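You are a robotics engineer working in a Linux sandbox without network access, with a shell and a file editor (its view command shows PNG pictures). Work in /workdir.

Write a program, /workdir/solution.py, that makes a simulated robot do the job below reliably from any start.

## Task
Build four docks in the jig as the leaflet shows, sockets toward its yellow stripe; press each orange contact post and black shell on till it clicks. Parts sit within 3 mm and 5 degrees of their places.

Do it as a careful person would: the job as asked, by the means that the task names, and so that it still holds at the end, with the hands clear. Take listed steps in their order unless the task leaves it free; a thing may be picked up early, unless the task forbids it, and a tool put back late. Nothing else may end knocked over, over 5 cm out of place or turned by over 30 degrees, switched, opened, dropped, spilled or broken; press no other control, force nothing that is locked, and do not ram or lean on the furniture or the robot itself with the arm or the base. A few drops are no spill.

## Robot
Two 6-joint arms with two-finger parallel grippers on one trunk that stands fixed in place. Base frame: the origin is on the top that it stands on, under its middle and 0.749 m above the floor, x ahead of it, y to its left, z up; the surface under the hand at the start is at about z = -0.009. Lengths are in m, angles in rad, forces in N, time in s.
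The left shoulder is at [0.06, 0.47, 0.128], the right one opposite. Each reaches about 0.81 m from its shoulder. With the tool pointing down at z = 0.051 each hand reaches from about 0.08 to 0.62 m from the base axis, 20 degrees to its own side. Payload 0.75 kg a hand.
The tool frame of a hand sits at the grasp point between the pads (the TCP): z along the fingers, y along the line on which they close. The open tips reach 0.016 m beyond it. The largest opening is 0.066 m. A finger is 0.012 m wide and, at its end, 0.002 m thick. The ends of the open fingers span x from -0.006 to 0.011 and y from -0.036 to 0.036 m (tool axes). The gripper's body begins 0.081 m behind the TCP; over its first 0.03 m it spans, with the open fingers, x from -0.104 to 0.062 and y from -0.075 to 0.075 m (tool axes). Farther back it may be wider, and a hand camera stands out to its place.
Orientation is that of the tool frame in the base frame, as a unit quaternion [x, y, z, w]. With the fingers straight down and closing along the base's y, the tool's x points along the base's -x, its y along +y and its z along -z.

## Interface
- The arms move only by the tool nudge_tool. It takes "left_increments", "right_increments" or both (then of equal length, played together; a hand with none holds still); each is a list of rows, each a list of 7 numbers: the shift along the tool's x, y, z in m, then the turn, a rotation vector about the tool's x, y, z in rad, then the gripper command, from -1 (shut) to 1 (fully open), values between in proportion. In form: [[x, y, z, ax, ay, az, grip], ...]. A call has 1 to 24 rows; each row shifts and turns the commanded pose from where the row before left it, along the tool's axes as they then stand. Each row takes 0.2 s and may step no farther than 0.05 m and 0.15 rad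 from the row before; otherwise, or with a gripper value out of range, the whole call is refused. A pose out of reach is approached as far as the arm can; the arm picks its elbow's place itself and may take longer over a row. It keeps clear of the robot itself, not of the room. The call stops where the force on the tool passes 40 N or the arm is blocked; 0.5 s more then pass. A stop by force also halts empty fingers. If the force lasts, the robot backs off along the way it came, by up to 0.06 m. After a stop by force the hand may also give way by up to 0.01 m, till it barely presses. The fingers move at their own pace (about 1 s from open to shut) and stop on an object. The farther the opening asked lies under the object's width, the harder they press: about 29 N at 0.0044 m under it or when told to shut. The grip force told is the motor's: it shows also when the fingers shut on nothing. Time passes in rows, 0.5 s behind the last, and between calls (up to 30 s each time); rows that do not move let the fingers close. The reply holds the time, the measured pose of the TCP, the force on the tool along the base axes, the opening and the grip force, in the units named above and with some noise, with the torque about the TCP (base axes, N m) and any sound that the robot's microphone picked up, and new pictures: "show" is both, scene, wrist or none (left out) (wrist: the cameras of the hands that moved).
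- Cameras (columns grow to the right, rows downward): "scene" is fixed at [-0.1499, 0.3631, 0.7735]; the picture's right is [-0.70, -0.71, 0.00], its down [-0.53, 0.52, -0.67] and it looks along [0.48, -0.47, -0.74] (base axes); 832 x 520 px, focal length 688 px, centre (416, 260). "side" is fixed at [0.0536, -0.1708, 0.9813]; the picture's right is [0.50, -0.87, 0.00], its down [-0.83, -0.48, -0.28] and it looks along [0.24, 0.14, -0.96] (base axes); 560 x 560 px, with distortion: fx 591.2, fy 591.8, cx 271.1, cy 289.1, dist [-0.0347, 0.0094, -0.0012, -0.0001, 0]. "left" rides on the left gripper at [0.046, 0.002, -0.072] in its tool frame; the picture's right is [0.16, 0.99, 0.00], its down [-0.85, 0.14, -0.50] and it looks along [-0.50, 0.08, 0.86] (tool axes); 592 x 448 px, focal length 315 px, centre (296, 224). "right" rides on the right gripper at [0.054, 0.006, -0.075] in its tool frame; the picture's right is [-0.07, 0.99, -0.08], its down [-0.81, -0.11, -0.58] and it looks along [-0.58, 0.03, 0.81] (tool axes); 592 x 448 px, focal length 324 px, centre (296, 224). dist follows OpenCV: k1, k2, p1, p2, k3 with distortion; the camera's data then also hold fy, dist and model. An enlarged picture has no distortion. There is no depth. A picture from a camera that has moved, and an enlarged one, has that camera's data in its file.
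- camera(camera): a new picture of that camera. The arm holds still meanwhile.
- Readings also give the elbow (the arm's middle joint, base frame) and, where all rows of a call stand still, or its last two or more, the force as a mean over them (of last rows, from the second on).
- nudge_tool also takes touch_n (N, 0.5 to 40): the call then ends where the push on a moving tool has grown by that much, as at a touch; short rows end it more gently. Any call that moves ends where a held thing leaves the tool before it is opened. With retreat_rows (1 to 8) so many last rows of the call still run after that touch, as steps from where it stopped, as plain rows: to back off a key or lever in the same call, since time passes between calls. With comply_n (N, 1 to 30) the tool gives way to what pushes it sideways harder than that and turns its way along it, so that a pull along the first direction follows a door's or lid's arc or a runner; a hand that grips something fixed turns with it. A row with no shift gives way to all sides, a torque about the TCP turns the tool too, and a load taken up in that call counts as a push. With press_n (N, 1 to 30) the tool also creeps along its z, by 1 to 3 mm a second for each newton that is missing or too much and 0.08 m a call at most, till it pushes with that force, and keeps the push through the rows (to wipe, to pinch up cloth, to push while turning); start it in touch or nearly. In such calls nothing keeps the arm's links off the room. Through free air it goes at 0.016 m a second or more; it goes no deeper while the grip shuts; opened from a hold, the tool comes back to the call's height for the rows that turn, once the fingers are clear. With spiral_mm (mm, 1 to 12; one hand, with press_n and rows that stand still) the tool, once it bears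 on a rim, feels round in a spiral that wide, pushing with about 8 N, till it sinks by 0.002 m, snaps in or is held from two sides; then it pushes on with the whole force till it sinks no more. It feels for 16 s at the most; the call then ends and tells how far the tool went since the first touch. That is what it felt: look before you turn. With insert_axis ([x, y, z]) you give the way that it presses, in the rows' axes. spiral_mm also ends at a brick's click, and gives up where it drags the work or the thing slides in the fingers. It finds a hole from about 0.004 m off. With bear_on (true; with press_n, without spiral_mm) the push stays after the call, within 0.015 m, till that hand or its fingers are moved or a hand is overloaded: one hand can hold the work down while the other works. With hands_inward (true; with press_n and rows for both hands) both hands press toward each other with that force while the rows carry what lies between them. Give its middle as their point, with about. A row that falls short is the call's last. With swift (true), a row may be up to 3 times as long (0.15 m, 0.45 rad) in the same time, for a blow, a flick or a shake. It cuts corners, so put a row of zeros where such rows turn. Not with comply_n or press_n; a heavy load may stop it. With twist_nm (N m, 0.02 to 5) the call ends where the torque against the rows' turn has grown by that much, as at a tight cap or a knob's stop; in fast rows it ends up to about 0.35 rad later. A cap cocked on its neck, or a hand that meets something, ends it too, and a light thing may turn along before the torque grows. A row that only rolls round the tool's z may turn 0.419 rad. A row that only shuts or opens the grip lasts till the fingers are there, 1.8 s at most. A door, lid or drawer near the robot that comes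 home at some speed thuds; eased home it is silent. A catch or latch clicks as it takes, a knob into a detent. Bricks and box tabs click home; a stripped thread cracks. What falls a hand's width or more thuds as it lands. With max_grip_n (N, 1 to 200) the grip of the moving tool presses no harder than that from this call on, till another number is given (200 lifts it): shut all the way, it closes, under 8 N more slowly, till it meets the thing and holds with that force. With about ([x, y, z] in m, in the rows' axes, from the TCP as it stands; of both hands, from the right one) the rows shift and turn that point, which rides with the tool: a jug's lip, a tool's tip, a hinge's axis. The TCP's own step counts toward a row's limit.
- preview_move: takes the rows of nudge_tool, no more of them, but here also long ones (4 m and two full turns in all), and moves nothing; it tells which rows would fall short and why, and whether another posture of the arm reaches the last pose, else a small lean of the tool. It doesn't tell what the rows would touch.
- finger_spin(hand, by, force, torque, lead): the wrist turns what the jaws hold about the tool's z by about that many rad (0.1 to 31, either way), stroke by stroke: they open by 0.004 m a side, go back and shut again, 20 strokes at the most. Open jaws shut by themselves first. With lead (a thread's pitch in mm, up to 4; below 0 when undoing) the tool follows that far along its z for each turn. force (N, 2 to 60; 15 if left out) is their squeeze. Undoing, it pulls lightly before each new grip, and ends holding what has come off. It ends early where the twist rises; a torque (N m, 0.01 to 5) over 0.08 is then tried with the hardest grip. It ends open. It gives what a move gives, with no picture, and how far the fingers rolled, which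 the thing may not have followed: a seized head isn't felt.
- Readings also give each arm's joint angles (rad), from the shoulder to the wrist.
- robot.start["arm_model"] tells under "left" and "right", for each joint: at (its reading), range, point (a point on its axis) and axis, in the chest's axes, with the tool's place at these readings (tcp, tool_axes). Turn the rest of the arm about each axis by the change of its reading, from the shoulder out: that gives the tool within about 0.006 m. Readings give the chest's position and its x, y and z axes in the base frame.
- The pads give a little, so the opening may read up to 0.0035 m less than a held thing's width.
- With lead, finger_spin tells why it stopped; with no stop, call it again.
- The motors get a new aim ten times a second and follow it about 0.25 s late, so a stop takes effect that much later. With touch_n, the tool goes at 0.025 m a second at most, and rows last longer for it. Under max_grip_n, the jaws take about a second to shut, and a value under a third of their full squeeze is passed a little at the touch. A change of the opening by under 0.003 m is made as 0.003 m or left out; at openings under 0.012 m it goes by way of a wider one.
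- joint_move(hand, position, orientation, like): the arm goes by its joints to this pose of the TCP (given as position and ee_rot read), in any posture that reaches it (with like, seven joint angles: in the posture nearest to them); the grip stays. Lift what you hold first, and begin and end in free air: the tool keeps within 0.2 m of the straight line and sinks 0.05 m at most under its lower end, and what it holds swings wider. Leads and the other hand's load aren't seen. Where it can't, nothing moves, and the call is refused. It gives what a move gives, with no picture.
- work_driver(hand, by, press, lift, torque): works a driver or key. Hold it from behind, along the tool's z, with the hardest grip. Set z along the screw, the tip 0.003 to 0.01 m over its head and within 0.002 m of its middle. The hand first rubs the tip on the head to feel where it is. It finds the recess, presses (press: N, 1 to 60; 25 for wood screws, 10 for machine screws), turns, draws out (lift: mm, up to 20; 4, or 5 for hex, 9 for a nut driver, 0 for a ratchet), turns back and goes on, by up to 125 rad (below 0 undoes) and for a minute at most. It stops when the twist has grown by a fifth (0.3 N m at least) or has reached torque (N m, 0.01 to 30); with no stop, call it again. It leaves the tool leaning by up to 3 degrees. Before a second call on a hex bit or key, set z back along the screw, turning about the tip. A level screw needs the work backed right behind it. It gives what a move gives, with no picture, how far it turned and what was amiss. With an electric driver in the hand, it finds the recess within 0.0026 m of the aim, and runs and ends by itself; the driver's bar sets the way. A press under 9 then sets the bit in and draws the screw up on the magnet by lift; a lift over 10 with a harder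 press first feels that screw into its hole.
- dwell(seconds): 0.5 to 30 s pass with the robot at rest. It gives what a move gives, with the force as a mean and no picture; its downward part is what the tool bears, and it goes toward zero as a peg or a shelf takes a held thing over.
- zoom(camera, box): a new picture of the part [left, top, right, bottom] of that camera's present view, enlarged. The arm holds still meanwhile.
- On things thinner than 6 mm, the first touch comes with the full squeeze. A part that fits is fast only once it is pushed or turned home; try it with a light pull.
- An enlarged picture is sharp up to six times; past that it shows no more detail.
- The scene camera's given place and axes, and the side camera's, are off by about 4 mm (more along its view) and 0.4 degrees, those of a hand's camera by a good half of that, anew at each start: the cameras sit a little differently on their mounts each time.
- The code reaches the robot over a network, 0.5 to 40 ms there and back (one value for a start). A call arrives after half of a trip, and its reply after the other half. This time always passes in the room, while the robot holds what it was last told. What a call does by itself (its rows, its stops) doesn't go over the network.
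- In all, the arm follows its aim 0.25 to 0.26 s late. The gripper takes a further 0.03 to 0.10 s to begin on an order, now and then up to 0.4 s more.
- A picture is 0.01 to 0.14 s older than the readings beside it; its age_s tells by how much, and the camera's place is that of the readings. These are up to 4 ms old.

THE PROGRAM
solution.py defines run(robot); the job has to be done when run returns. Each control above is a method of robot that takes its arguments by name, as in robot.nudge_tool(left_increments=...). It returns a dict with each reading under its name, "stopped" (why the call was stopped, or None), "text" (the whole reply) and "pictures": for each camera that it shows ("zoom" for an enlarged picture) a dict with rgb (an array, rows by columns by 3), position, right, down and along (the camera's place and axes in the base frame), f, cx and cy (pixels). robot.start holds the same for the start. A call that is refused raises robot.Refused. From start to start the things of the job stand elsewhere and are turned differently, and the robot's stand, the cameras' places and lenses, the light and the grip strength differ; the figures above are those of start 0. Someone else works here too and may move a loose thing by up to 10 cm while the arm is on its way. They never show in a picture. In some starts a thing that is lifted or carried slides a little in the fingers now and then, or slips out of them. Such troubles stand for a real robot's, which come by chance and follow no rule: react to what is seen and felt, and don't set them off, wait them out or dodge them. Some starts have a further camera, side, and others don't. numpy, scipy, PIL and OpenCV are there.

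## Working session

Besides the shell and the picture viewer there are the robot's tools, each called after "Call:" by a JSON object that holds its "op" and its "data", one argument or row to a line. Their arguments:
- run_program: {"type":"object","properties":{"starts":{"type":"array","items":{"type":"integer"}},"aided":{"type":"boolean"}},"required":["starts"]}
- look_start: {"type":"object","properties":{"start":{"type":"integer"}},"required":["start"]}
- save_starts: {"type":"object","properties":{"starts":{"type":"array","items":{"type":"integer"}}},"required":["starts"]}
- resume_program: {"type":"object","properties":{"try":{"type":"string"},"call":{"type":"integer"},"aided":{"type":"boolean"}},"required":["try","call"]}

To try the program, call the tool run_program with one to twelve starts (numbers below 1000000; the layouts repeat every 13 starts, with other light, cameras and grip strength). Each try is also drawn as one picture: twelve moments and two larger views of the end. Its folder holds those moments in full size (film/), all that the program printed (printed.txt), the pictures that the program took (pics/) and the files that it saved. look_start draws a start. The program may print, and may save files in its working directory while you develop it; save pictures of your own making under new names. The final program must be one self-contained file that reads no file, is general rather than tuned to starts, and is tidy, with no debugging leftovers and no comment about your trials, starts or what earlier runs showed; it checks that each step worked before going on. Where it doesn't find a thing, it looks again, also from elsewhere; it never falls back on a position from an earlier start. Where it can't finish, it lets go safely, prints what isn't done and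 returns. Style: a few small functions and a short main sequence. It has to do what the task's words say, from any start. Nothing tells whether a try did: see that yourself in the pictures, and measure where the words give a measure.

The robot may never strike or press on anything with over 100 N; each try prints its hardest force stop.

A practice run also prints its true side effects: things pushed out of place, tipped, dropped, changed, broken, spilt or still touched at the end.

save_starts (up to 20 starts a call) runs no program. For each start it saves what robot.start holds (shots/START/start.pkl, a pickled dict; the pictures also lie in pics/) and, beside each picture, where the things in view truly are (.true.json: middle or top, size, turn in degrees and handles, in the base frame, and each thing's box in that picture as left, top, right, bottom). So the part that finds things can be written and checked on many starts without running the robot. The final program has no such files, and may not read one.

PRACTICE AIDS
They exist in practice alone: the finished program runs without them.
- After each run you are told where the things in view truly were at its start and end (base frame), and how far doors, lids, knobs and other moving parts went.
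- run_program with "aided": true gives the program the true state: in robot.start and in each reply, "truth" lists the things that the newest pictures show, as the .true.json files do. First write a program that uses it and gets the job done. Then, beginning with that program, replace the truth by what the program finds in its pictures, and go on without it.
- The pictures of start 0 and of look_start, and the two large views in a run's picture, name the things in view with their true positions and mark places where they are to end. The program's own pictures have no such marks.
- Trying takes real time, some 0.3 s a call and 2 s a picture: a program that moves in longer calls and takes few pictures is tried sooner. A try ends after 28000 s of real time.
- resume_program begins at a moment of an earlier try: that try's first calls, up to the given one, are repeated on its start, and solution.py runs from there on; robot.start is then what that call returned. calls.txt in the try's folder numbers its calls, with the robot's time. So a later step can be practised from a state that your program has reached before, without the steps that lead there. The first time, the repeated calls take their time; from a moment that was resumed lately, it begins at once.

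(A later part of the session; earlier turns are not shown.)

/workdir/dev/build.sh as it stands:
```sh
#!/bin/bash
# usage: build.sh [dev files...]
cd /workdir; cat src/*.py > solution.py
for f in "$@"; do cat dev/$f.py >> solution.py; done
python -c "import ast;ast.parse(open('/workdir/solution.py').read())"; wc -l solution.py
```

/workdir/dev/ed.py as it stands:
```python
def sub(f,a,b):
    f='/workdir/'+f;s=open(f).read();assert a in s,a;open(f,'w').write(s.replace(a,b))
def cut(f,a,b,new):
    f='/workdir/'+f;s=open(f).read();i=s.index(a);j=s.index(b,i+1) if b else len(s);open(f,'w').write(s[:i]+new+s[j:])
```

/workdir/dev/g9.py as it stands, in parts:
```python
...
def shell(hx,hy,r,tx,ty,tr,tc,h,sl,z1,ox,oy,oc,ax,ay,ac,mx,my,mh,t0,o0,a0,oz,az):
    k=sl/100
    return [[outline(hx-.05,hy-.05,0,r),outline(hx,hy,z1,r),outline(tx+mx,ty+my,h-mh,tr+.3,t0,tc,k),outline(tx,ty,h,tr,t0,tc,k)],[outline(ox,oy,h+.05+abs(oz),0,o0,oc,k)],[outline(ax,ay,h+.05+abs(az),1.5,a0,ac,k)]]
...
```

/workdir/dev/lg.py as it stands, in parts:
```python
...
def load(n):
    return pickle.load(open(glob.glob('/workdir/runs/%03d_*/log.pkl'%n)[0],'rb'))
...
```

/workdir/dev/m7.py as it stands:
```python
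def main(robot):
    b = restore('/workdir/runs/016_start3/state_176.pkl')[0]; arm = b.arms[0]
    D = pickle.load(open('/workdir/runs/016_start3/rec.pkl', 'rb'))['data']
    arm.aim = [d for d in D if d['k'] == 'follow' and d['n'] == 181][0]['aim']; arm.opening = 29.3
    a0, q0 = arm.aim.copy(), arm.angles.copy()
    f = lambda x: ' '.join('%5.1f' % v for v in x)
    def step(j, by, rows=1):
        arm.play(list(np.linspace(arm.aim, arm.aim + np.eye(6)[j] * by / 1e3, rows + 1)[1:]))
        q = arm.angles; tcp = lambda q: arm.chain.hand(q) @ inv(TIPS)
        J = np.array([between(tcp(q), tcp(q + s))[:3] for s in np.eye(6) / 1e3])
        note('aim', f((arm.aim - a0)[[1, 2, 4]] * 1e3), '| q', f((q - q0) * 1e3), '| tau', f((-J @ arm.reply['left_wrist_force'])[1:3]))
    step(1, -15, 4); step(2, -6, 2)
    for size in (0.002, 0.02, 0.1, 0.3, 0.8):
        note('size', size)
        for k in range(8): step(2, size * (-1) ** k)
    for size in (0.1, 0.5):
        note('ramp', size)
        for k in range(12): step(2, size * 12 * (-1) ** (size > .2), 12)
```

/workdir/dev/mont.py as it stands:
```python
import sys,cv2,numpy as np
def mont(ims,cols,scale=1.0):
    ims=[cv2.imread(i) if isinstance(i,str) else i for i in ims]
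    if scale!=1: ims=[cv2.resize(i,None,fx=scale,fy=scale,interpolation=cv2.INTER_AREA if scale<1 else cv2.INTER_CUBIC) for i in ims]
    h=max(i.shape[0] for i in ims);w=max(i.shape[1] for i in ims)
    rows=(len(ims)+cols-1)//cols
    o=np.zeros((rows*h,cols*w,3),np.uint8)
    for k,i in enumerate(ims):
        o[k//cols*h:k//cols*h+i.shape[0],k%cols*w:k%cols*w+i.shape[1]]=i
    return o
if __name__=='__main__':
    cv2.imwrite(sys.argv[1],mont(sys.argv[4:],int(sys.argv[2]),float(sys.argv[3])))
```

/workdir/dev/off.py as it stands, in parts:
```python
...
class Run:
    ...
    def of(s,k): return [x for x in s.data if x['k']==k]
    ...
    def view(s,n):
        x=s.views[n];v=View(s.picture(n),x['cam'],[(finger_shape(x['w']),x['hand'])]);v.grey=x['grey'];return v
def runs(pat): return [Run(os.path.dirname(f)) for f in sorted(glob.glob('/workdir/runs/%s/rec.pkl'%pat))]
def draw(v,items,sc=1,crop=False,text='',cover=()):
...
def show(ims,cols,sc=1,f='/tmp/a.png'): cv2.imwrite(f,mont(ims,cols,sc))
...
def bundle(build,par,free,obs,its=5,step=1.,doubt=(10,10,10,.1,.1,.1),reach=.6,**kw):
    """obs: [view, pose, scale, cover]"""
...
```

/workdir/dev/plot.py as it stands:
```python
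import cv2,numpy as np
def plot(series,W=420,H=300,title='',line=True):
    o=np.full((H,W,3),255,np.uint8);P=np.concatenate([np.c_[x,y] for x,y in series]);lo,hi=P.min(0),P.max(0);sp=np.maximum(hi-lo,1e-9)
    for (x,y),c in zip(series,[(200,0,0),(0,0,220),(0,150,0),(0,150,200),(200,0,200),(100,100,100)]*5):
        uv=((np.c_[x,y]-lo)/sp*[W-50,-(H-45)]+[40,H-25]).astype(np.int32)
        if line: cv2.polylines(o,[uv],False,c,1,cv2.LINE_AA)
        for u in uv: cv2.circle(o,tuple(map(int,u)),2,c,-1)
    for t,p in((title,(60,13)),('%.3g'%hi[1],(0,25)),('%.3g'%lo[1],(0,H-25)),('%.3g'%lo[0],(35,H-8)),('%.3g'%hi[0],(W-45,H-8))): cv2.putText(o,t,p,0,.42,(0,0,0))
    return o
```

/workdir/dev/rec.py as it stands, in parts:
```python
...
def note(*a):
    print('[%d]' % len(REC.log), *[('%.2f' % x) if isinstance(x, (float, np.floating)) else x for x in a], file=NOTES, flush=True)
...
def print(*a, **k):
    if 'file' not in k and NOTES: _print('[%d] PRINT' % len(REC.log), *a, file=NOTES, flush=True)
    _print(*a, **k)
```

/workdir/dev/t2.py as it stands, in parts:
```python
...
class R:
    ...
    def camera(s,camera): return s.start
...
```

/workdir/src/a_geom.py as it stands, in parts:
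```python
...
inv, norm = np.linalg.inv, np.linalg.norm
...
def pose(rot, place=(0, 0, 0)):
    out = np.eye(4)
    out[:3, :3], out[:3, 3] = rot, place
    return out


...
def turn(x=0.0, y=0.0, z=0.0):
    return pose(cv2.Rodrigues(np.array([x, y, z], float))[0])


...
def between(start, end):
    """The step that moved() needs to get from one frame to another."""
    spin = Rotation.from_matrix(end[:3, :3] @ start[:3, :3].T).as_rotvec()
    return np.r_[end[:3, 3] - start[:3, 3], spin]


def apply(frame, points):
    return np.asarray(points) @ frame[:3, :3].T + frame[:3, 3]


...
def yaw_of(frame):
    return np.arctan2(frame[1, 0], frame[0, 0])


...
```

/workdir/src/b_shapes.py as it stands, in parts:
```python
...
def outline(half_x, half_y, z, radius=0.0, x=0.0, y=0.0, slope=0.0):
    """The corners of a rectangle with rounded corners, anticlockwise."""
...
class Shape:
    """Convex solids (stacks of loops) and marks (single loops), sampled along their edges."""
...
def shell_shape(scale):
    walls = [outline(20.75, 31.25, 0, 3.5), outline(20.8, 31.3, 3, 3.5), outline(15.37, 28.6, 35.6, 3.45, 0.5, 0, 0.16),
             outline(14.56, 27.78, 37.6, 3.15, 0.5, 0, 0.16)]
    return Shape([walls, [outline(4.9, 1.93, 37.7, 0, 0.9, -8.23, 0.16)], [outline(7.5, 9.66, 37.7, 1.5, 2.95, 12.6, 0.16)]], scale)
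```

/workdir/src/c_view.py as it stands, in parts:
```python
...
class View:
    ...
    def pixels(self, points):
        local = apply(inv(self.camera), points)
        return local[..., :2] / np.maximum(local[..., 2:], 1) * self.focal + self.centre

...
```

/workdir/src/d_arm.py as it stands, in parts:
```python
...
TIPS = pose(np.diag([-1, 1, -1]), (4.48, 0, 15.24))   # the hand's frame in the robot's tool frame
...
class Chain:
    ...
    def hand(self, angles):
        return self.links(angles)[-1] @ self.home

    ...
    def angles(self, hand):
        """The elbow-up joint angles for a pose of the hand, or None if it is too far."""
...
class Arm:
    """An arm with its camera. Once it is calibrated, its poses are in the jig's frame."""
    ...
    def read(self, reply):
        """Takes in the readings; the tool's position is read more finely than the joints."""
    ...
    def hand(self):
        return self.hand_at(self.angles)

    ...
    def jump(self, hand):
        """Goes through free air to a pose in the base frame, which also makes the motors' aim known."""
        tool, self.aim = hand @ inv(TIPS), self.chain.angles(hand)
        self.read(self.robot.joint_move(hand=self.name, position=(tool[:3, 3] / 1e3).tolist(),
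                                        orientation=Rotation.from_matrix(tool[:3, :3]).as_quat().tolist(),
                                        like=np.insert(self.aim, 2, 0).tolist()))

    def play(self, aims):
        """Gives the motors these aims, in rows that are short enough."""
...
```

```bash
cd /workdir; cut -d' ' -f2- runs/018_start3/notes.txt
```

```text
restored left [ 74.86 143.74  -9.48   7.78   2.71   0.27]
restored right [-0.4  -1.   -0.25 -0.27  0.12 -0.03]
aim -15.0   0.0   0.0 | q   0.3   3.4   2.7  -4.9  -3.5  -0.0 | tau   0.2   0.6
aim -15.0  -6.0   0.0 | q   0.4   2.9   3.2  -4.9  -5.9  -0.0 | tau   0.5   0.9
size 0.00
aim -15.0  -6.0   0.0 | q   0.5   2.9   3.3  -4.8  -5.7  -0.0 | tau   0.4   0.7
aim -15.0  -6.0   0.0 | q   0.4   2.9   3.2  -4.9  -5.9  -0.0 | tau   0.2   0.5
aim -15.0  -6.0   0.0 | q   0.4   2.9   3.2  -4.9  -5.9  -0.0 | tau   0.3   0.7
aim -15.0  -6.0   0.0 | q   0.4   2.9   3.2  -4.9  -5.9  -0.0 | tau  -0.2   0.4
aim -15.0  -6.0   0.0 | q   0.4   2.9   3.2  -4.9  -5.9  -0.0 | tau   0.5   0.7
aim -15.0  -6.0   0.0 | q   0.4   2.9   3.2  -4.9  -5.9  -0.0 | tau  -0.4   0.2
aim -15.0  -6.0   0.0 | q   0.4   2.9   3.2  -4.9  -5.9  -0.0 | tau   0.2   0.5
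aim -15.0  -6.0   0.0 | q   0.4   2.9   3.2  -4.9  -5.9  -0.0 | tau  -0.1   0.4
size 0.02
aim -15.0  -6.0   0.0 | q   0.4   2.9   3.2  -4.9  -5.9  -0.0 | tau  -0.3   0.3
aim -15.0  -6.0   0.0 | q   0.4   2.9   3.2  -4.9  -5.9  -0.0 | tau   0.5   0.6
aim -15.0  -6.0   0.0 | q   0.4   2.9   3.2  -4.9  -5.9  -0.0 | tau   0.1   0.5
aim -15.0  -6.0   0.0 | q   0.4   2.9   3.2  -4.9  -5.9  -0.0 | tau  -0.2   0.3
aim -15.0  -6.0   0.0 | q   0.4   2.9   3.2  -4.9  -5.9  -0.0 | tau   0.5   0.8
aim -15.0  -6.0   0.0 | q   0.4   2.9   3.2  -4.9  -5.9  -0.0 | tau   0.4   0.6
aim -15.0  -6.0   0.0 | q   0.4   2.9   3.2  -4.9  -5.9  -0.0 | tau   0.2   0.4
aim -15.0  -6.0   0.0 | q   0.4   2.9   3.2  -4.9  -5.9  -0.0 | tau  -0.3   0.3
size 0.10
aim -15.0  -5.9   0.0 | q   0.4   2.9   3.2  -4.9  -5.9  -0.0 | tau   0.3   0.6
aim -15.0  -6.0   0.0 | q   0.4   2.9   3.2  -4.9  -5.9  -0.0 | tau  -0.3   0.2
aim -15.0  -5.9   0.0 | q   0.4   2.9   3.2  -4.9  -5.9  -0.0 | tau   0.1   0.5
aim -15.0  -6.0   0.0 | q   0.4   2.9   3.2  -4.9  -5.9  -0.0 | tau   0.2   0.6
aim -15.0  -5.9   0.0 | q   0.4   2.9   3.2  -4.9  -5.9  -0.0 | tau  -0.5   0.2
aim -15.0  -6.0   0.0 | q   0.4   2.9   3.2  -4.9  -5.9  -0.0 | tau   0.2   0.6
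aim -15.0  -5.9   0.0 | q   0.4   2.9   3.2  -4.9  -5.9  -0.0 | tau  -0.0   0.4
aim -15.0  -6.0   0.0 | q   0.4   2.9   3.2  -4.9  -5.9  -0.0 | tau   0.3   0.6
size 0.30
aim -15.0  -5.7   0.0 | q   0.4   2.9   3.2  -4.9  -5.9  -0.0 | tau   0.3   0.6
aim -15.0  -6.0   0.0 | q   0.4   2.9   3.2  -4.9  -5.9  -0.0 | tau   0.5   0.7
aim -15.0  -5.7   0.0 | q   0.4   2.9   3.2  -4.9  -5.9  -0.0 | tau  -0.2   0.3
aim -15.0  -6.0   0.0 | q   0.4   2.9   3.2  -4.9  -5.9  -0.0 | tau   0.5   0.7
aim -15.0  -5.7   0.0 | q   0.4   2.9   3.2  -4.9  -5.9  -0.0 | tau   0.4   0.7
aim -15.0  -6.0   0.0 | q   0.4   2.9   3.2  -4.9  -5.9  -0.0 | tau   0.5   0.9
aim -15.0  -5.7   0.0 | q   0.5   2.9   3.3  -4.8  -5.7  -0.0 | tau  -0.1   0.3
aim -15.0  -6.0   0.0 | q   0.5   2.6   3.0  -4.9  -5.9  -0.0 | tau  -1.6  -1.8
size 0.80
aim -15.0  -5.2   0.0 | q   0.5   2.6   3.0  -4.9  -5.9  -0.0 | tau  -1.4  -1.8
aim -15.0  -6.0   0.0 | q   0.5   3.5   1.3  -4.9  -4.9   0.0 | tau   0.8   1.9
aim -15.0  -5.2   0.0 | q   0.5   3.5   1.3  -4.9  -4.9   0.0 | tau   1.3   2.0
aim -15.0  -6.0   0.0 | q   0.5   2.7   3.0  -4.9  -6.0  -0.0 | tau  -0.3   0.0
aim -15.0  -5.2   0.0 | q   0.5   2.7   3.0  -4.9  -6.0  -0.0 | tau  -0.1   0.1
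aim -15.0  -6.0   0.0 | q   0.5   2.7   3.0  -4.9  -6.0  -0.0 | tau  -1.6  -1.9
aim -15.0  -5.2   0.0 | q   0.5   2.7   3.0  -4.9  -6.0  -0.0 | tau  -0.7  -1.4
aim -15.0  -6.0   0.0 | q   0.5   2.7   3.0  -4.9  -6.0  -0.0 | tau  -1.7  -2.1
ramp 0.10
aim -15.0  -4.8   0.0 | q   0.5   2.6   3.0  -4.9  -5.9  -0.0 | tau  -1.3  -1.9
aim -15.0  -3.6   0.0 | q   0.5   2.6   3.0  -4.9  -5.9  -0.0 | tau  -1.1  -1.6
aim -15.0  -2.4   0.0 | q   0.5   2.6   3.0  -4.9  -5.9  -0.0 | tau  -2.0  -2.2
aim -15.0  -1.2   0.0 | q   0.5   2.6   3.0  -4.9  -5.9  -0.0 | tau  -1.7  -2.0
aim -15.0  -0.0   0.0 | q   0.5   2.6   3.0  -4.9  -5.9  -0.0 | tau  -1.3  -1.7
aim -15.0   1.2   0.0 | q   0.5   2.6   3.0  -4.9  -5.9  -0.0 | tau  -1.4  -1.8
aim -15.0   2.4   0.0 | q   0.5   2.6   3.0  -4.9  -5.9  -0.0 | tau  -1.3  -1.6
aim -15.0   3.6   0.0 | q   0.5   2.6   3.0  -4.9  -5.9  -0.0 | tau  -0.9  -1.4
aim -15.0   4.8   0.0 | q   0.5   2.6   3.0  -4.9  -5.9  -0.0 | tau  -1.5  -1.9
aim -15.0   6.0   0.0 | q   0.5   2.6   3.0  -4.9  -5.9  -0.0 | tau  -1.5  -2.0
aim -15.0   7.2   0.0 | q   0.5   2.6   3.0  -4.9  -5.9  -0.0 | tau  -1.1  -1.7
aim -15.0   8.4   0.0 | q   0.5   2.6   3.0  -4.9  -5.9  -0.0 | tau  -1.1  -1.6
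ramp 0.50
aim -15.0   2.4   0.0 | q   0.4   3.4  -0.5  -4.9  -5.7  -0.0 | tau  -1.8  -1.8
aim -15.0  -3.6   0.0 | q   0.2   3.0 -14.1  -3.9  -1.1   0.0 | tau   0.2   0.5
aim -15.0  -9.6   0.0 | q   0.2   2.7 -19.5  -3.9  -0.4  -0.0 | tau  -1.3  -1.7
aim -15.0 -15.6   0.0 | q   0.3   2.8 -29.8  -3.9  -3.7  -0.0 | tau   0.9   1.1
aim -15.0 -21.6   0.0 | q   0.6   2.6 -32.1  -4.8  -4.0  -0.0 | tau   0.2   0.2
aim -15.0 -27.6   0.0 | q   0.7   2.3 -40.2  -5.1  -4.8   0.0 | tau   0.2  -0.8
aim -15.0 -33.6   0.0 | q   1.1   1.7 -54.7  -5.0  -1.7  -0.0 | tau  -1.1  -1.8
aim -15.0 -39.6   0.0 | q   2.6   6.2 -50.9  -7.1 -12.5   1.0 | tau   1.3   1.7
aim -15.0 -45.6   0.0 | q   2.8   6.2 -58.4  -7.1  -9.1   1.0 | tau   0.1   0.2
aim -15.0 -51.6   0.0 | q   2.5  12.2 -89.6  -7.2   3.2   1.0 | tau  -1.8  -2.9
aim -15.0 -57.6   0.0 | q   2.5  13.4 -71.7  -7.2 -14.4   1.0 | tau  -1.0  -1.6
aim -15.0 -63.6   0.0 | q   2.5  11.8 -96.3  -7.2  -0.2   1.0 | tau  -1.4  -2.6
PRINT calls 66 real 56 in robot 56 cpu 1 MB [110, 103]
```

```bash
cd /workdir/dev; python - <<'E'
from ed import *
cut('dev/m7.py',"    def step(j",None,'''    def step(j, by):
        arm.jump(arm.chain.hand(arm.aim + np.eye(6)[j] * by / 1e3))
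        q = arm.angles; tcp = lambda q: arm.chain.hand(q) @ inv(TIPS)
        J = np.array([between(tcp(q), tcp(q + s))[:3] for s in np.eye(6) / 1e3])
        note('%.1f' % arm.reply['time'], 'aim', f((arm.aim - a0)[[1, 2, 4]] * 1e3), '| q', f((q - q0) * 1e3), '| tau', f((-J @ arm.reply['left_wrist_force'])[1:3]))
    for by in (-15, 0, 0, -15, 30, -30, 30, -15): step(1, by)
    for by, n in ((-2, 16), (2, 16)):
        note('elbow', by)
        for _ in range(n): step(2, by)
    print(arm.reply['text'][:300])
''')
E
./build.sh rec m7
```

```text
1359 solution.py
```

Call:
{"op": "resume_program", "data": {
  "try": "016_start3",
  "call": 182
}}

```text
start 3: the program ran to its end; ended at 411 s after 40 calls; force stops 0; side effects: none; picture: runs/019_start3/film.png
truly, at the start (base frame, m): base plate middle [0.3, 0.172, 0.009], turned -120.0 degrees; circuit board middle [0.414, 0.047, 0.012], turned -101.0 degrees; ring weight middle [0.342, 0.102, 0.004], turned -10.0 degrees; base plate middle [0.349, 0.355, 0.004], turned 6.0 degrees; circuit board middle [0.401, -0.021, 0.012], turned -101.0 degrees; ring weight middle [0.348, 0.065, 0.008], turned -101.0 degrees; base plate middle [0.38, 0.178, 0.009], turned -137.0 degrees; circuit board middle [0.389, -0.089, 0.012], turned -101.0 degrees; ring weight middle [0.34, 0.021, 0.008], turned -101.0 degrees; base plate middle [0.443, 0.231, 0.009], turned 75.0 degrees; circuit board middle [0.376, -0.157, 0.012], turned -101.0 degrees; ring weight middle [0.347, -0.008, 0.004], turned 37.0 degrees; contact post middle [0.307, -0.057, 0.016], turned -113.0 degrees; dock shell middle [0.218, -0.231, 0.021], turned 3.0 degrees; contact post middle [0.325, -0.17, 0.004], turned -128.0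 degrees; dock shell middle [0.197, -0.32, 0.021], turned -61.0 degrees
truly, at the end (base frame, m): base plate middle [0.262, 0.078, 0.023], turned -101.0 degrees; circuit board middle [0.414, 0.047, 0.012], turned -101.0 degrees; ring weight middle [0.342, 0.102, 0.004], turned -10.0 degrees; base plate middle [0.349, 0.355, 0.004], turned 6.0 degrees; circuit board middle [0.401, -0.021, 0.012], turned -101.0 degrees; ring weight middle [0.348, 0.065, 0.008], turned -101.0 degrees; base plate middle [0.38, 0.178, 0.009], turned -137.0 degrees; circuit board middle [0.389, -0.089, 0.012], turned -101.0 degrees; ring weight middle [0.34, 0.021, 0.008], turned -101.0 degrees; base plate middle [0.443, 0.231, 0.009], turned 75.0 degrees; circuit board middle [0.376, -0.157, 0.012], turned -101.0 degrees; ring weight middle [0.347, -0.008, 0.004], turned 37.0 degrees; contact post middle [0.307, -0.057, 0.016], turned -113.0 degrees; dock shell middle [0.218, -0.231, 0.021], turned 3.0 degrees; contact post middle [0.325, -0.17, 0.004], turned -128.0 degrees; dock shell middle [0.197, -0.32, 0.021], turned -61.0 degrees
time: 410.7
left_position: [0.389, -0.0161, 0.0527]
left_ee_rot: [0.075, 0.996, -0.024, 0.046]
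left_wrist_force: [2.8, -2.5, -0.2]
left_moment: [0.06, 0.07, 0.01]
left_width: 0.0289
left_grasp_force: 0.0
left_joint angles: [0.991, 0.88, 0.0, 0.763, -0.045, 1.405, 0.845]
left_elbow: [0.2081, 0.245, 0
calls 40 real 18 in robot 18 cpu 1 MB [110, 103]
```

```bash
cd /workdir; cut -d' ' -f2- runs/019_start3/notes.txt
```

```text
restored left [ 74.86 143.74  -9.48   7.78   2.71   0.27]
restored right [-0.4  -1.   -0.25 -0.27  0.12 -0.03]
382.6 aim -15.0   0.0  -0.0 | q   0.6   1.3   8.6  -3.8  -7.0   0.0 | tau   0.9   1.5
383.4 aim -15.0   0.1  -0.0 | q   0.6   1.3   8.6  -3.8  -7.0   0.0 | tau   1.1   1.6
384.1 aim -15.0   0.1  -0.1 | q   0.6   1.3   8.6  -3.8  -7.0   0.0 | tau   1.0   1.4
384.8 aim -30.1   0.1  -0.1 | q  -0.4   1.6  10.9  -5.2  -7.5  -0.0 | tau   0.9   2.3
385.6 aim  -0.1   0.1  -0.1 | q  -0.3   1.5  12.0  -5.1  -7.7   0.0 | tau  -0.0  -0.7
386.3 aim -30.1   0.2  -0.1 | q  -0.1   1.5  12.0  -5.0  -7.7   0.0 | tau  -0.2   0.6
387.1 aim  -0.1   0.2  -0.1 | q  -0.2   1.4  11.8  -5.1  -6.9  -0.0 | tau  -1.0  -1.8
387.8 aim -15.1   0.2  -0.2 | q   0.3   1.1  10.4  -5.2  -5.1  -0.0 | tau  -1.5  -2.0
elbow -2
388.5 aim -15.1  -1.7  -0.2 | q   0.7   2.1   8.3  -5.1  -7.8  -0.0 | tau   0.9   1.4
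389.2 aim -15.2  -3.7  -0.2 | q   0.5   0.9   8.5  -5.2  -7.9  -0.0 | tau  -1.7  -2.1
389.9 aim -15.2  -5.7  -0.2 | q   0.8   1.1   3.2  -5.1  -5.4  -0.0 | tau  -2.2  -2.6
390.6 aim -15.2  -7.7  -0.2 | q   0.6   0.7  -3.8  -5.2  -0.1  -0.0 | tau  -1.7  -2.4
391.4 aim -15.2  -9.6  -0.2 | q   0.7   1.5  -2.1  -5.1  -6.8   0.0 | tau   1.0   1.6
392.1 aim -15.2 -11.6  -0.3 | q   0.7   1.6  -2.0  -5.1  -7.7   0.0 | tau   0.9   1.3
392.8 aim -15.2 -13.6  -0.3 | q   0.7   0.9  -0.6  -5.1  -8.1  -0.0 | tau  -0.6  -1.0
393.5 aim -15.2 -15.5  -0.3 | q   0.7   1.2  -7.5  -5.1  -3.2  -0.0 | tau  -1.6  -2.1
394.2 aim -15.3 -17.5  -0.3 | q   1.1   1.6 -10.6  -5.0  -5.5  -0.0 | tau   1.0   1.8
394.9 aim -15.3 -19.5  -0.3 | q   0.8   1.0  -9.1  -4.1  -7.6  -0.0 | tau   0.3   0.2
395.6 aim -15.3 -21.4  -0.4 | q   0.9   1.0  -9.0  -4.1  -7.5  -0.0 | tau  -0.3  -0.2
396.4 aim -15.3 -23.4  -0.4 | q   1.0   1.0 -16.9  -4.0  -2.5  -0.0 | tau  -1.4  -2.1
397.1 aim -15.3 -25.4  -0.4 | q   0.7   1.2 -17.8  -4.1  -7.5  -0.0 | tau   1.3   1.8
397.8 aim -15.3 -27.4  -0.4 | q   0.5   0.6 -19.4  -4.2  -4.7   0.0 | tau  -1.9  -2.4
398.5 aim -15.4 -29.3  -0.4 | q   0.5   0.5 -20.2  -4.2  -3.5  -0.0 | tau  -1.8  -2.4
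399.2 aim -15.4 -31.3  -0.5 | q   0.8   0.9 -25.0  -4.1  -5.5  -0.0 | tau   1.3   1.9
elbow 2
399.9 aim -15.4 -29.3  -0.5 | q   0.8   0.6 -15.7  -4.1 -12.0  -0.0 | tau   1.1   2.0
400.6 aim -15.4 -27.2  -0.5 | q   1.1   1.4  -6.3  -4.0 -16.1  -0.0 | tau   1.0   2.0
401.4 aim -15.4 -25.2  -0.5 | q   0.7   0.7 -11.6  -5.1  -9.0  -0.0 | tau  -1.4  -1.7
402.1 aim -15.4 -23.2  -0.5 | q   1.0   1.2 -15.0  -5.0  -5.6  -0.0 | tau  -0.5  -0.4
402.8 aim -15.4 -21.1  -0.6 | q   1.0   1.2 -15.0  -5.0  -5.6  -0.0 | tau   0.7   0.7
403.5 aim -15.5 -19.1  -0.6 | q   0.6   1.0  -5.6  -5.1 -12.1  -0.0 | tau   1.0   2.0
404.2 aim -15.5 -17.1  -0.6 | q   0.5   1.0  -7.4  -5.2  -7.9  -0.0 | tau  -1.5  -1.4
404.9 aim -15.5 -15.1  -0.6 | q   0.8   1.3  -2.0  -5.1 -11.6   0.0 | tau   1.1   1.9
405.7 aim -15.5 -13.0  -0.6 | q   0.8   1.0  -2.6  -5.1  -8.1  -0.0 | tau  -2.0  -2.3
406.4 aim -15.5 -11.0  -0.7 | q   0.7   1.0  -2.7  -5.1  -8.2  -0.0 | tau  -0.1  -0.1
407.1 aim -15.5  -9.0  -0.7 | q   0.9   1.4   3.4  -5.1 -12.3  -0.0 | tau   0.4   0.9
407.8 aim -15.6  -6.9  -0.7 | q   1.0   1.5   3.5  -5.0 -12.2  -0.0 | tau   1.1   2.0
408.5 aim -15.6  -4.9  -0.7 | q   1.1   1.6  11.0  -5.0 -13.8   0.0 | tau   0.9   1.9
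409.2 aim -15.6  -2.9  -0.7 | q   1.0   1.2  11.1  -5.0 -10.5  -0.0 | tau  -1.6  -1.9
409.9 aim -15.6  -0.8  -0.8 | q   1.0   1.5  10.6  -5.0 -10.2  -0.0 | tau   0.0   0.3
410.7 aim -15.6   1.2  -0.8 | q   1.0   1.5  10.6  -5.0 -10.2  -0.0 | tau   0.2   0.7
PRINT time: 410.7
[0.389, -0.0161, 0.0527]
[0.075, 0.996, -0.024, 0.046]
[2.8, -2.5, -0.2]
[0.06, 0.07, 0.01]
0.0289
0.0
angles: [0.991, 0.88, 0.0, 0.763, -0.045, 1.405, 0.845]
[0.2081, 0.245, 0
PRINT calls 40 real 18 in robot 18 cpu 1 MB [110, 103]
```

```bash
cd /workdir/dev; cat > q4.py <<'E'
from off import *
class R0: pass
r0=runs('016_start3')[0];h='left';rb=R0();rb.start=r0.start;arm=Arm(rb,h)
r=runs('019_start3')[0]
Q=[];T=[];P=[]
for name,kw,k in r.log:
    arm.read(k);q=arm.angles;tcp=lambda q:arm.chain.hand(q)@inv(TIPS)
    J=np.array([between(tcp(q),tcp(q+s))[:3] for s in np.eye(6)/1e3])
    Q.append(q);T.append(-J@k['left_wrist_force']);P.append((np.array(kw['position']),np.array(kw['orientation'])))
Q,T=np.array(Q),np.array(T)
for dp in (3,4,6):
    for dq in (2,3,4,6):
        A=np.array([arm.chain.angles(pose(Rotation.from_quat(o.round(dq)).as_matrix(),p.round(dp)*1e3)@TIPS) for p,o in P])
        x=(A-Q)[:,2]*1e3;print(dp,dq,np.corrcoef(x,T[:,2])[0,1].round(2),x.std().round(1),((A-Q)[:,4]*1e3).std().round(1))
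# regress tau on all joints
A=np.array([arm.chain.angles(pose(Rotation.from_quat(o).as_matrix(),p*1e3)@TIPS) for p,o in P])
X=np.c_[(A-Q)[:,[1,2,4]]*1e3,Q[:,1]*1e3];X=X-X.mean(0)
for j in (1,2):
    c=np.linalg.lstsq(X,T[:,j]-T[:,j].mean())[0];print(j,c,T[:,j].std(),(T[:,j]-X@c).std())
for (name,kw,k),t in list(zip(r.log,T))[7:24]: print(k['left_joint angles'],k['left_position'],k['left_ee_rot'],k['left_wrist_force'],k['left_moment'],k['chest position'],k['right_wrist_force'])
E
python q4.py
```

```text
3 2 0.06 17.9 15.4
3 3 -0.03 5.7 4.2
3 4 -0.04 5.6 4.0
3 6 -0.04 5.6 4.0
4 2 0.05 17.0 15.2
4 3 -0.11 3.2 3.2
4 4 -0.14 3.0 3.0
4 6 -0.14 3.0 3.0
6 2 0.04 17.0 15.1
6 3 -0.15 3.2 3.2
6 4 -0.18 3.0 3.0
6 6 -0.18 3.1 3.0
1 [-0.01  0.32  0.43  0.9 ] 1.1592490160176185 0.747376180281901
2 [-0.07  0.44  0.64  1.19] 1.6814773015496831 0.9714722013430838
[0.991, 0.88, 0.0, 0.763, -0.045, 1.41, 0.845] [0.3889, -0.015, 0.0529] [0.075, 0.996, -0.021, 0.045] [-3.1, 5.9, -1.7] [-0.16, -0.05, -0.02] [0.0, 0.0001, 0.1281] [5.1, 1.0, 1.8]
[0.991, 0.88, 0.0, 0.761, -0.045, 1.408, 0.845] [0.3892, -0.016, 0.053] [0.075, 0.996, -0.023, 0.046] [2.5, -4.4, 0.8] [0.16, 0.05, -0.01] [0.0, 0.0001, 0.1281] [4.3, 0.7, 2.4]
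[0.991, 0.88, 0.0, 0.761, -0.045, 1.407, 0.845] [0.3893, -0.0159, 0.0537] [0.075, 0.996, -0.024, 0.046] [-4.0, 5.4, -2.0] [-0.11, -0.11, 0.0] [0.0, 0.0001, 0.1281] [5.1, 0.3, 1.1]
[0.991, 0.88, 0.0, 0.756, -0.045, 1.41, 0.845] [0.3895, -0.0166, 0.0552] [0.075, 0.996, -0.024, 0.047] [-3.2, 7.1, -2.8] [-0.12, -0.12, -0.03] [0.0, 0.0001, 0.1281] [4.5, 1.0, 1.3]
[0.991, 0.88, 0.0, 0.749, -0.045, 1.415, 0.845] [0.3899, -0.0169, 0.0576] [0.075, 0.996, -0.024, 0.048] [-5.2, 6.4, -1.9] [-0.09, -0.1, -0.01] [0.0, 0.0001, 0.1281] [4.4, 0.4, 0.7]
[0.991, 0.88, 0.0, 0.75, -0.045, 1.408, 0.845] [0.3903, -0.0177, 0.0567] [0.075, 0.996, -0.027, 0.05] [3.6, -4.8, 0.9] [0.15, 0.05, 0.02] [0.0, 0.0001, 0.1281] [3.9, 0.8, 0.4]
[0.991, 0.88, 0.0, 0.75, -0.045, 1.407, 0.845] [0.3904, -0.0178, 0.0566] [0.075, 0.996, -0.027, 0.05] [1.6, -4.2, 1.0] [0.06, 0.0, 0.02] [0.0, 0.0001, 0.1281] [4.2, 0.4, 1.9]
[0.991, 0.88, 0.0, 0.752, -0.045, 1.407, 0.845] [0.3903, -0.0177, 0.0566] [0.075, 0.996, -0.027, 0.05] [-2.2, 2.9, -0.6] [-0.11, -0.09, -0.02] [0.0, 0.0001, 0.1281] [4.7, 0.9, 1.6]
[0.991, 0.88, 0.0, 0.745, -0.045, 1.412, 0.845] [0.3906, -0.0181, 0.0585] [0.075, 0.996, -0.028, 0.049] [-4.0, 5.6, -1.9] [-0.12, -0.1, 0.01] [0.0, 0.0001, 0.1281] [5.2, 0.4, 1.4]
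[0.991, 0.88, 0.0, 0.742, -0.045, 1.41, 0.845] [0.391, -0.0192, 0.0593] [0.074, 0.995, -0.03, 0.051] [3.7, -6.0, 0.8] [0.15, 0.05, 0.02] [0.0, 0.0001, 0.1281] [4.8, 1.2, 0.9]
[0.991, 0.88, 0.0, 0.744, -0.044, 1.408, 0.845] [0.3911, -0.0193, 0.0592] [0.074, 0.995, -0.03, 0.051] [0.8, 0.4, 0.5] [0.01, 0.0, -0.03] [0.0, 0.0001, 0.1281] [5.1, -0.1, 1.9]
[0.991, 0.88, 0.0, 0.744, -0.044, 1.408, 0.845] [0.391, -0.0193, 0.0592] [0.074, 0.995, -0.03, 0.051] [0.4, 0.6, -0.5] [-0.03, -0.03, -0.03] [0.0, 0.0001, 0.1281] [4.6, 0.2, 1.0]
[0.991, 0.88, 0.0, 0.737, -0.044, 1.414, 0.845] [0.3914, -0.02, 0.0616] [0.075, 0.995, -0.032, 0.052] [-3.6, 6.5, -1.5] [-0.16, -0.15, -0.02] [0.0, 0.0001, 0.1281] [3.8, 0.9, 1.8]
[0.991, 0.88, 0.0, 0.735, -0.044, 1.408, 0.845] [0.3921, -0.0208, 0.0619] [0.075, 0.995, -0.034, 0.054] [3.6, -5.3, 1.5] [0.15, 0.07, -0.02] [0.0, 0.0001, 0.1281] [4.2, 0.4, 0.4]
[0.991, 0.88, 0.0, 0.733, -0.044, 1.41, 0.845] [0.3921, -0.0205, 0.0628] [0.075, 0.995, -0.034, 0.054] [-4.1, 6.3, -2.4] [-0.14, -0.08, -0.02] [0.0, 0.0001, 0.1281] [4.1, 0.2, 1.4]
[0.991, 0.88, 0.0, 0.733, -0.044, 1.412, 0.845] [0.3921, -0.0205, 0.063] [0.075, 0.995, -0.034, 0.054] [-4.6, 6.8, -2.1] [-0.15, -0.06, -0.01] [0.0, 0.0001, 0.1281] [5.2, 1.3, 0.8]
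[0.991, 0.88, 0.0, 0.728, -0.044, 1.41, 0.845] [0.3927, -0.0218, 0.0644] [0.075, 0.995, -0.036, 0.056] [3.5, -5.7, 1.4] [0.16, 0.07, 0.02] [0.0, 0.0001, 0.1281] [4.6, 0.9, 1.1]
```

```bash
cd /workdir/dev; python - <<'E'
from ed import *
cut('dev/m7.py',"    def step(j",None,'''    def step(j, by, how):
        aim = arm.aim + np.eye(6)[j] * by / 1e3
        if how == 'jump': arm.jump(arm.chain.hand(aim)); arm.aim = aim
        else: arm.play([aim])
        return (arm.angles - q0)[j] * 1e3
    step(1, -15, 'jump')
    for how in ('jump', 'nudge'):
        for size in (30, 8, 2):
            note(how, 'alt', size, f([step(2, size * (-1) ** (k + 1), how) for k in range(14)]))
    for how in ('nudge', 'jump'):
        for size in (-0.8, 0.8):
            note(how, 'ramp', size, f([step(2, size, how) for k in range(36)]))
''')
E
./build.sh rec m7
```

```text
1361 solution.py
```

Call:
{"op": "resume_program", "data": {
  "try": "016_start3",
  "call": 182
}}

```text
start 3: the program ran to its end; ended at 547 s after 229 calls; force stops 0; side effects: none; picture: runs/020_start3/film.png
truly, at the start (base frame, m): base plate middle [0.3, 0.172, 0.009], turned -120.0 degrees; circuit board middle [0.414, 0.047, 0.012], turned -101.0 degrees; ring weight middle [0.342, 0.102, 0.004], turned -10.0 degrees; base plate middle [0.349, 0.355, 0.004], turned 6.0 degrees; circuit board middle [0.401, -0.021, 0.012], turned -101.0 degrees; ring weight middle [0.348, 0.065, 0.008], turned -101.0 degrees; base plate middle [0.38, 0.178, 0.009], turned -137.0 degrees; circuit board middle [0.389, -0.089, 0.012], turned -101.0 degrees; ring weight middle [0.34, 0.021, 0.008], turned -101.0 degrees; base plate middle [0.443, 0.231, 0.009], turned 75.0 degrees;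 circuit board middle [0.376, -0.157, 0.012], turned -101.0 degrees; ring weight middle [0.347, -0.008, 0.004], turned 37.0 degrees; contact post middle [0.307, -0.057, 0.016], turned -113.0 degrees; dock shell middle [0.218, -0.231, 0.021], turned 3.0 degrees; contact post middle [0.325, -0.17, 0.004], turned -128.0 degrees; dock shell middle [0.197, -0.32, 0.021], turned -61.0 degrees
truly, at the end (base frame, m): base plate middle [0.262, 0.078, 0.023], turned -101.0 degrees; circuit board middle [0.414, 0.047, 0.012], turned -101.0 degrees; ring weight middle [0.342, 0.102, 0.004], turned -10.0 degrees; base plate middle [0.349, 0.355, 0.004], turned 6.0 degrees; circuit board middle [0.401, -0.021, 0.012], turned -101.0 degrees; ring weight middle [0.348, 0.065, 0.008], turned -101.0 degrees; base plate middle [0.38, 0.178, 0.009], turned -137.0 degrees; circuit board middle [0.389, -0.089, 0.012], turned -101.0 degrees; ring weight middle [0.34, 0.021, 0.008], turned -101.0 degrees; base plate middle [0.443, 0.231, 0.009], turned 75.0 degrees; circuit board middle [0.376, -0.157, 0.012], turned -101.0 degrees; ring weight middle [0.347, -0.008, 0.004], turned 37.0 degrees; contact post middle [0.307, -0.057, 0.016], turned -113.0 degrees; dock shell middle [0.218, -0.231, 0.021], turned 3.0 degrees; contact post middle [0.325, -0.17, 0.004], turned -128.0 degrees; dock shell middle [0.197, -0.32, 0.021], turned -61.0 degrees
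calls 229 real 102 in robot 101 cpu 1 MB [109, 104]
```

```bash
cd /workdir; cut -d' ' -f2- runs/020_start3/notes.txt
```

```text
restored left [ 74.86 143.74  -9.48   7.78   2.71   0.27]
restored right [-0.4  -1.   -0.25 -0.27  0.12 -0.03]
jump alt 30  -5.8   8.7  -8.9   6.4  -3.1   9.2 -10.8   4.0 -21.7   3.1  -6.4   4.0 -15.1   9.5
jump alt 8   3.1   9.4   1.3   7.7  -0.6  11.1   6.4  16.8  -3.3  14.6  -0.6   9.4   1.2   9.5
jump alt 2   9.6   9.6   9.6   9.6   9.6   9.6   9.6   9.6   9.6   9.6   9.6   9.6   9.6   9.6
nudge alt 30 -11.0  10.7 -16.3  -8.7 -27.0  10.9  -6.0  17.7  -3.2  24.0   8.2  23.3  -1.9  14.7
nudge alt 8  16.7  12.7  11.5  11.7   6.2  22.3   6.7   8.2   4.6  19.8  -1.1  13.6  -2.4  18.0
nudge alt 2  19.2  19.2  19.2  18.5  13.1  11.9  11.9  14.9  15.5  14.9  10.1  10.1  10.1   9.9
nudge ramp -0.80  10.1  10.1  10.1  10.1  10.1  10.1  10.1  10.1  10.1   9.8   9.6   9.6   9.6   9.6   5.8   5.8   5.8   5.8   5.7   6.3   6.2   6.2   0.8  -2.8  -2.8  -2.8  -0.2   1.4   4.2   4.2   4.1   4.1   4.1   4.1   4.1   4.1
nudge ramp 0.80   4.1   4.1   4.5   8.2   8.4   8.4   8.4   8.3   8.3   8.3   8.3   8.3   1.0   1.0   1.0   1.0   1.0   4.7   5.9   5.9   5.9   6.8   6.1   6.1   8.8   8.8   8.8  17.2  17.2  17.1  16.0  16.0  16.0  15.3  14.7  14.7
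jump ramp -0.80  15.3  15.3  15.3  15.3  11.9  11.7  11.7   1.3   1.2   1.3   2.8  11.4  11.4   6.9   6.9   6.9   6.9  -4.0  -4.3  -4.3  -4.3  -4.3  -4.4  -4.4  -4.4  -4.4  -4.4  -4.4  -4.4 -14.8 -14.8 -14.8 -12.6 -11.4 -10.8 -10.8
jump ramp 0.80 -10.8 -10.8 -11.4 -11.4 -11.4 -11.4 -11.3 -11.3 -11.3  -7.2  -2.8  -2.8  -2.5  -2.5  -2.5   0.8   0.8   0.8   0.8   7.8   6.5   6.5   6.5   6.5   5.4   5.4   5.4   6.3   6.3  11.5  11.5  11.7  11.7  13.5  13.6  13.6
PRINT calls 229 real 102 in robot 101 cpu 1 MB [109, 104]
```

```bash
cd /workdir/dev; cat > q5.py <<'E'
from off import *
S=shell_shape(1);ims=[]
for name,ns in (('016_start0',(365,404,421,424)),):
    r=runs(name)[0]
    for n in ns:
        v=r.view(n);d=[d for d in r.of('track') if d['n']==n and d['kind']=='shell'][0];T=v.camera@inv(d['cam'])@d['res'][0]
        uv=v.pixels(apply(T,S.corners));a=np.maximum(uv.min(0)-12,0).astype(int);b=(uv.max(0)+12).astype(int)
        im=v.rgb[a[1]:b[1],a[0]:b[0],::-1];im=(255*np.clip(im/110,0,1)**.7).astype('uint8');ims.append(cv2.resize(im,None,fx=800/im.shape[0],fy=800/im.shape[0],interpolation=cv2.INTER_CUBIC))
show(ims,4,.85)
for r in runs('01[0-6]*'): print(r.name,sum(d['kind']=='shell' and d['ok'] for d in r.of('identify')),sum(d['kind']=='shell' for d in r.of('track')),end='; ')
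E
python q5.py
```

```text
010/3 0 0; 011/15 6 0; 011/16 2 0; 011/18 4 0; 011/19 3 0; 011/20 4 0; 011/21 5 0; 011/22 5 0; 011/23 5 0; 011/24 4 0; 011/25 4 0; 012/0 4 0; 012/5 4 0; 013/0 0 0; 014/0 0 0; 015/0 0 0; 016/0 7 28; 016/3 12 0; 016/5 5 0; 
```

View /tmp/a.png

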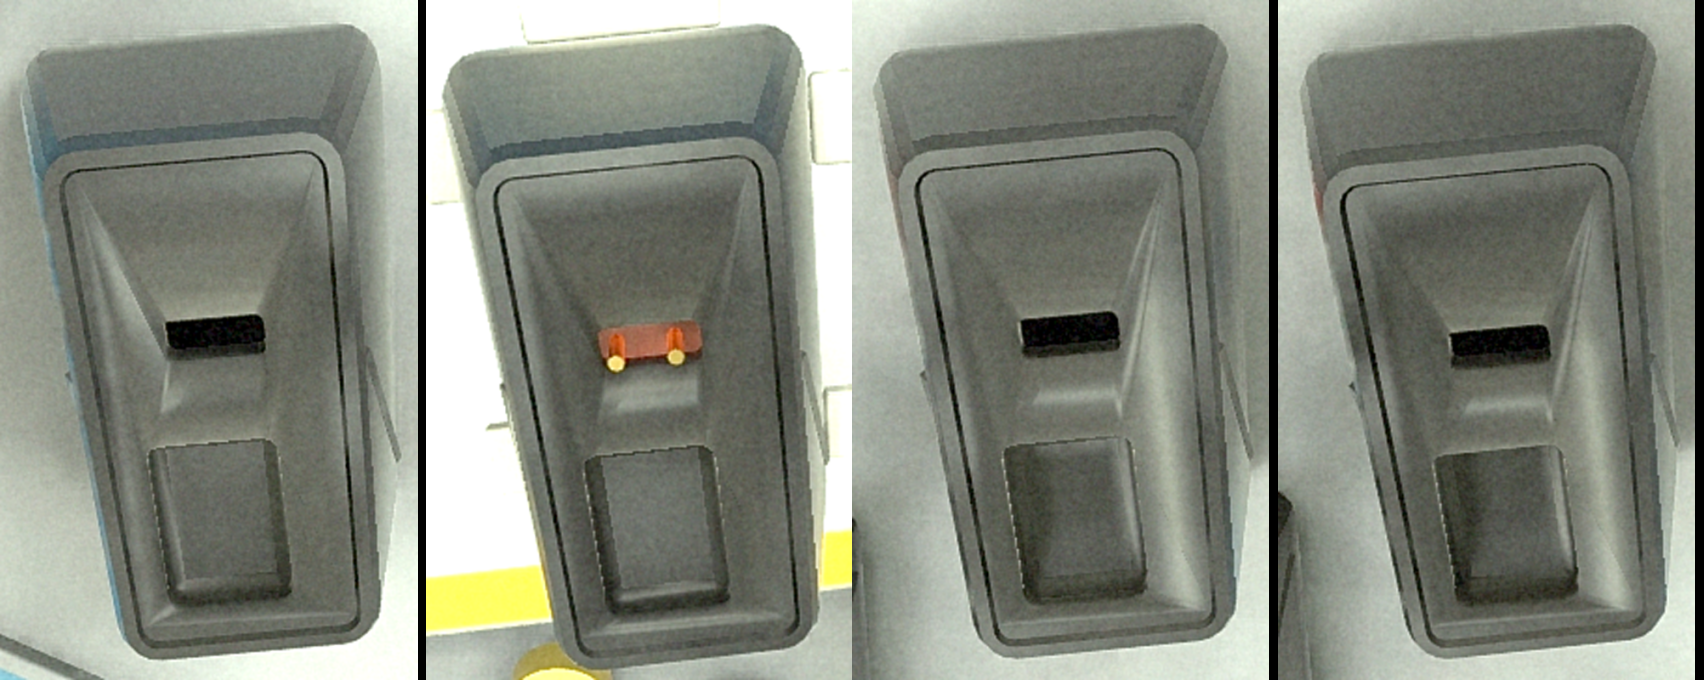

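```bash
cd /workdir/dev; python - <<'E'
import json,glob
for s in (0,3,5):
    for f in glob.glob('/workdir/shots/%d/pics/*scene*.true.json'%s):
        d=json.load(open(f));d=d if isinstance(d,list) else d.get('things',d)
        seen=set()
        for t in d:
            if t['name'] not in seen: seen.add(t['name']);print(s,t['name'],t.get('size'),t.get('middle'))
E
cat > q6.py <<'E'
from off import *
def build(bx,by,br,h0,mx,my,mr,zm,sm,ym,tx,ty,tr,zt,st,yt,gx,gy,gr,sx,sy,s0,rx,ry,r0,r1,rz):
    walls=[outline(bx,by,0,br),outline(bx+.01,by+.01,h0,br),outline(mx,my,zm,mr,0,ym,sm),outline(tx,ty,zt,tr,0,yt,st)]
    z=zt+.1
    return [walls,[outline(gx,gy,z,gr,0,yt,st)],[outline(sx,sy,z,0,0,s0,st)],[outline(rx,ry,z,1.5,r0,r1,st)]]
par=dict(bx=20.6,by=31.1,br=4,h0=3,mx=15.4,my=28.6,mr=3.5,zm=35.6,sm=.16,ym=0,tx=14.5,ty=27.8,tr=3.2,zt=37.6,st=.16,yt=0,gx=12.8,gy=26,gr=2,sx=4.9,sy=1.9,s0=-8.4,rx=7.5,ry=9.66,r0=2,r1=12.6,rz=0)
obs=[]
for r in runs('01[126]*'):
    for d in r.of('identify')+r.of('track'):
        if d['kind']=='shell' and d['res'][1]>.72 and not (r.name=='016/0' and d['n']>436):
            v=r.view(d['n']);T=v.camera@inv(d.get('cam',v.camera))@d['res'][0];T=pose(turn(z=yaw_of(T))[:3,:3],T[:3,3])
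            obs.append([v,T,r.scale,[]]);v.tag=r.name+' %d'%d['n']
print(len(obs))
free=[k for k in par if k not in('rz','by')]
for reach,tl in ((2.5,.01),(1.5,.01),(1.,.015),(.6,.02)): par=bundle(build,par,free,obs,4,reach=reach,doubt=(10,10,10,tl,tl,.1))
pickle.dump(par,open('/tmp/shell.pkl','wb'))
print([ (o[0].tag,round(o[1][2,3]/o[2],1)) for o in obs if o[0].tag[:5]=='016/0'])
sel=obs[::len(obs)//11][:12]
ims=[draw(o[0],[(Shape(build(**par),o[2]),o[1])],1.6,True) for o in sel]
show([cv2.resize(i,None,fx=420/max(i.shape[:2]),fy=420/max(i.shape[:2])) for i in ims],4)
E
python q6.py
```

```text
0 base plate [0.041, 0.062, 0.019] None
0 circuit board [0.028, 0.054, 0.01] None
0 ring weight [0.018, 0.018, 0.008] None
0 contact post [0.013, 0.009, 0.032] None
0 dock shell [0.042, 0.063, 0.041] None
3 base plate [0.041, 0.062, 0.019] None
3 circuit board [0.029, 0.054, 0.01] None
3 ring weight [0.018, 0.018, 0.008] None
3 contact post [0.013, 0.009, 0.032] None
3 dock shell [0.042, 0.063, 0.041] None
5 base plate [0.043, 0.065, 0.02] None
5 circuit board [0.03, 0.057, 0.011] None
5 ring weight [0.019, 0.019, 0.008] None
5 contact post [0.014, 0.009, 0.034] None
5 dock shell [0.044, 0.066, 0.043] None
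84
bx=20.70(0.01), br=4.01(0.02), h0=3.64(0.09), mx=15.47(0.02), my=28.47(0.02), mr=4.68(0.03), zm=35.23(0.07), sm=0.17(0.00), ym=-0.07(0.02), tx=14.66(0.01), ty=27.53(0.01), tr=3.78(0.02), zt=37.31(0.05), st=0.16(0.00), yt=0.00(0.02), gx=12.88(0.00), gy=25.88(0.01), gr=2.06(0.02), sx=4.90(0.01), sy=1.96(0.01), s0=-8.34(0.02), rx=7.45(0.01), ry=9.64(0.01), r0=1.97(0.01), r1=12.45(0.02) score 0.913 rms 0.424
bx=20.72(0.01), br=4.15(0.02), h0=3.83(0.09), mx=15.45(0.01), my=28.42(0.02), mr=4.71(0.03), zm=35.09(0.07), sm=0.17(0.00), ym=-0.05(0.02), tx=14.62(0.01), ty=27.50(0.01), tr=3.78(0.02), zt=37.03(0.05), st=0.16(0.00), yt=0.02(0.02), gx=12.95(0.00), gy=25.86(0.01), gr=2.13(0.02), sx=4.96(0.01), sy=2.01(0.01), s0=-8.36(0.02), rx=7.41(0.01), ry=9.64(0.01), r0=1.96(0.01), r1=12.38(0.02) score 0.911 rms 0.417
bx=20.73(0.01), br=4.21(0.02), h0=3.68(0.09), mx=15.44(0.01), my=28.39(0.02), mr=4.71(0.03), zm=35.05(0.06), sm=0.17(0.00), ym=-0.03(0.02), tx=14.60(0.01), ty=27.49(0.01), tr=3.78(0.02), zt=36.95(0.05), st=0.16(0.00), yt=0.04(0.02), gx=12.97(0.01), gy=25.85(0.01), gr=2.16(0.02), sx=5.14(0.01), sy=2.06(0.01), s0=-8.38(0.02), rx=7.34(0.01), ry=9.64(0.01), r0=1.94(0.01), r1=12.36(0.03) score 0.909 rms 0.426
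bx=20.74(0.01), br=4.23(0.02), h0=3.61(0.09), mx=15.44(0.01), my=28.38(0.02), mr=4.71(0.03), zm=35.05(0.07), sm=0.17(0.00), ym=-0.03(0.03), tx=14.59(0.01), ty=27.48(0.01), tr=3.78(0.02), zt=36.93(0.05), st=0.16(0.00), yt=0.05(0.03), gx=12.96(0.01), gy=25.84(0.01), gr=2.16(0.02), sx=5.26(0.01), sy=2.11(0.01), s0=-8.42(0.03), rx=7.29(0.01), ry=9.64(0.01), r0=1.92(0.01), r1=12.34(0.03) score 0.909 rms 0.429
[('016/0 105', np.float64(-13.4)), ('016/0 115', np.float64(-13.3)), ('016/0 116', np.float64(-13.0)), ('016/0 120', np.float64(-14.6)), ('016/0 161', np.float64(-14.9)), ('016/0 167', np.float64(-15.1)), ('016/0 416', np.float64(-12.9)), ('016/0 365', np.float64(-12.5)), ('016/0 367', np.float64(-12.5)), ('016/0 371', np.float64(-3.3)), ('016/0 376', np.float64(53.5)), ('016/0 378', np.float64(36.1)), ('016/0 380', np.float64(31.6)), ('016/0 382', np.float64(11.9)), ('016/0 384', np.float64(12.0)), ('016/0 386', np.float64(11.6)), ('016/0 388', np.float64(11.9)), ('016/0 392', np.float64(12.1)), ('016/0 394', np.float64(11.7)), ('016/0 396', np.float64(2.9)), ('016/0 404', np.float64(2.3)), ('016/0 421', np.float64(-13.5)), ('016/0 424', np.float64(-13.3)), ('016/0 428', np.float64(-3.6)), ('016/0 433', np.float64(58.0)), ('016/0 435', np.float64(39.4))]
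```

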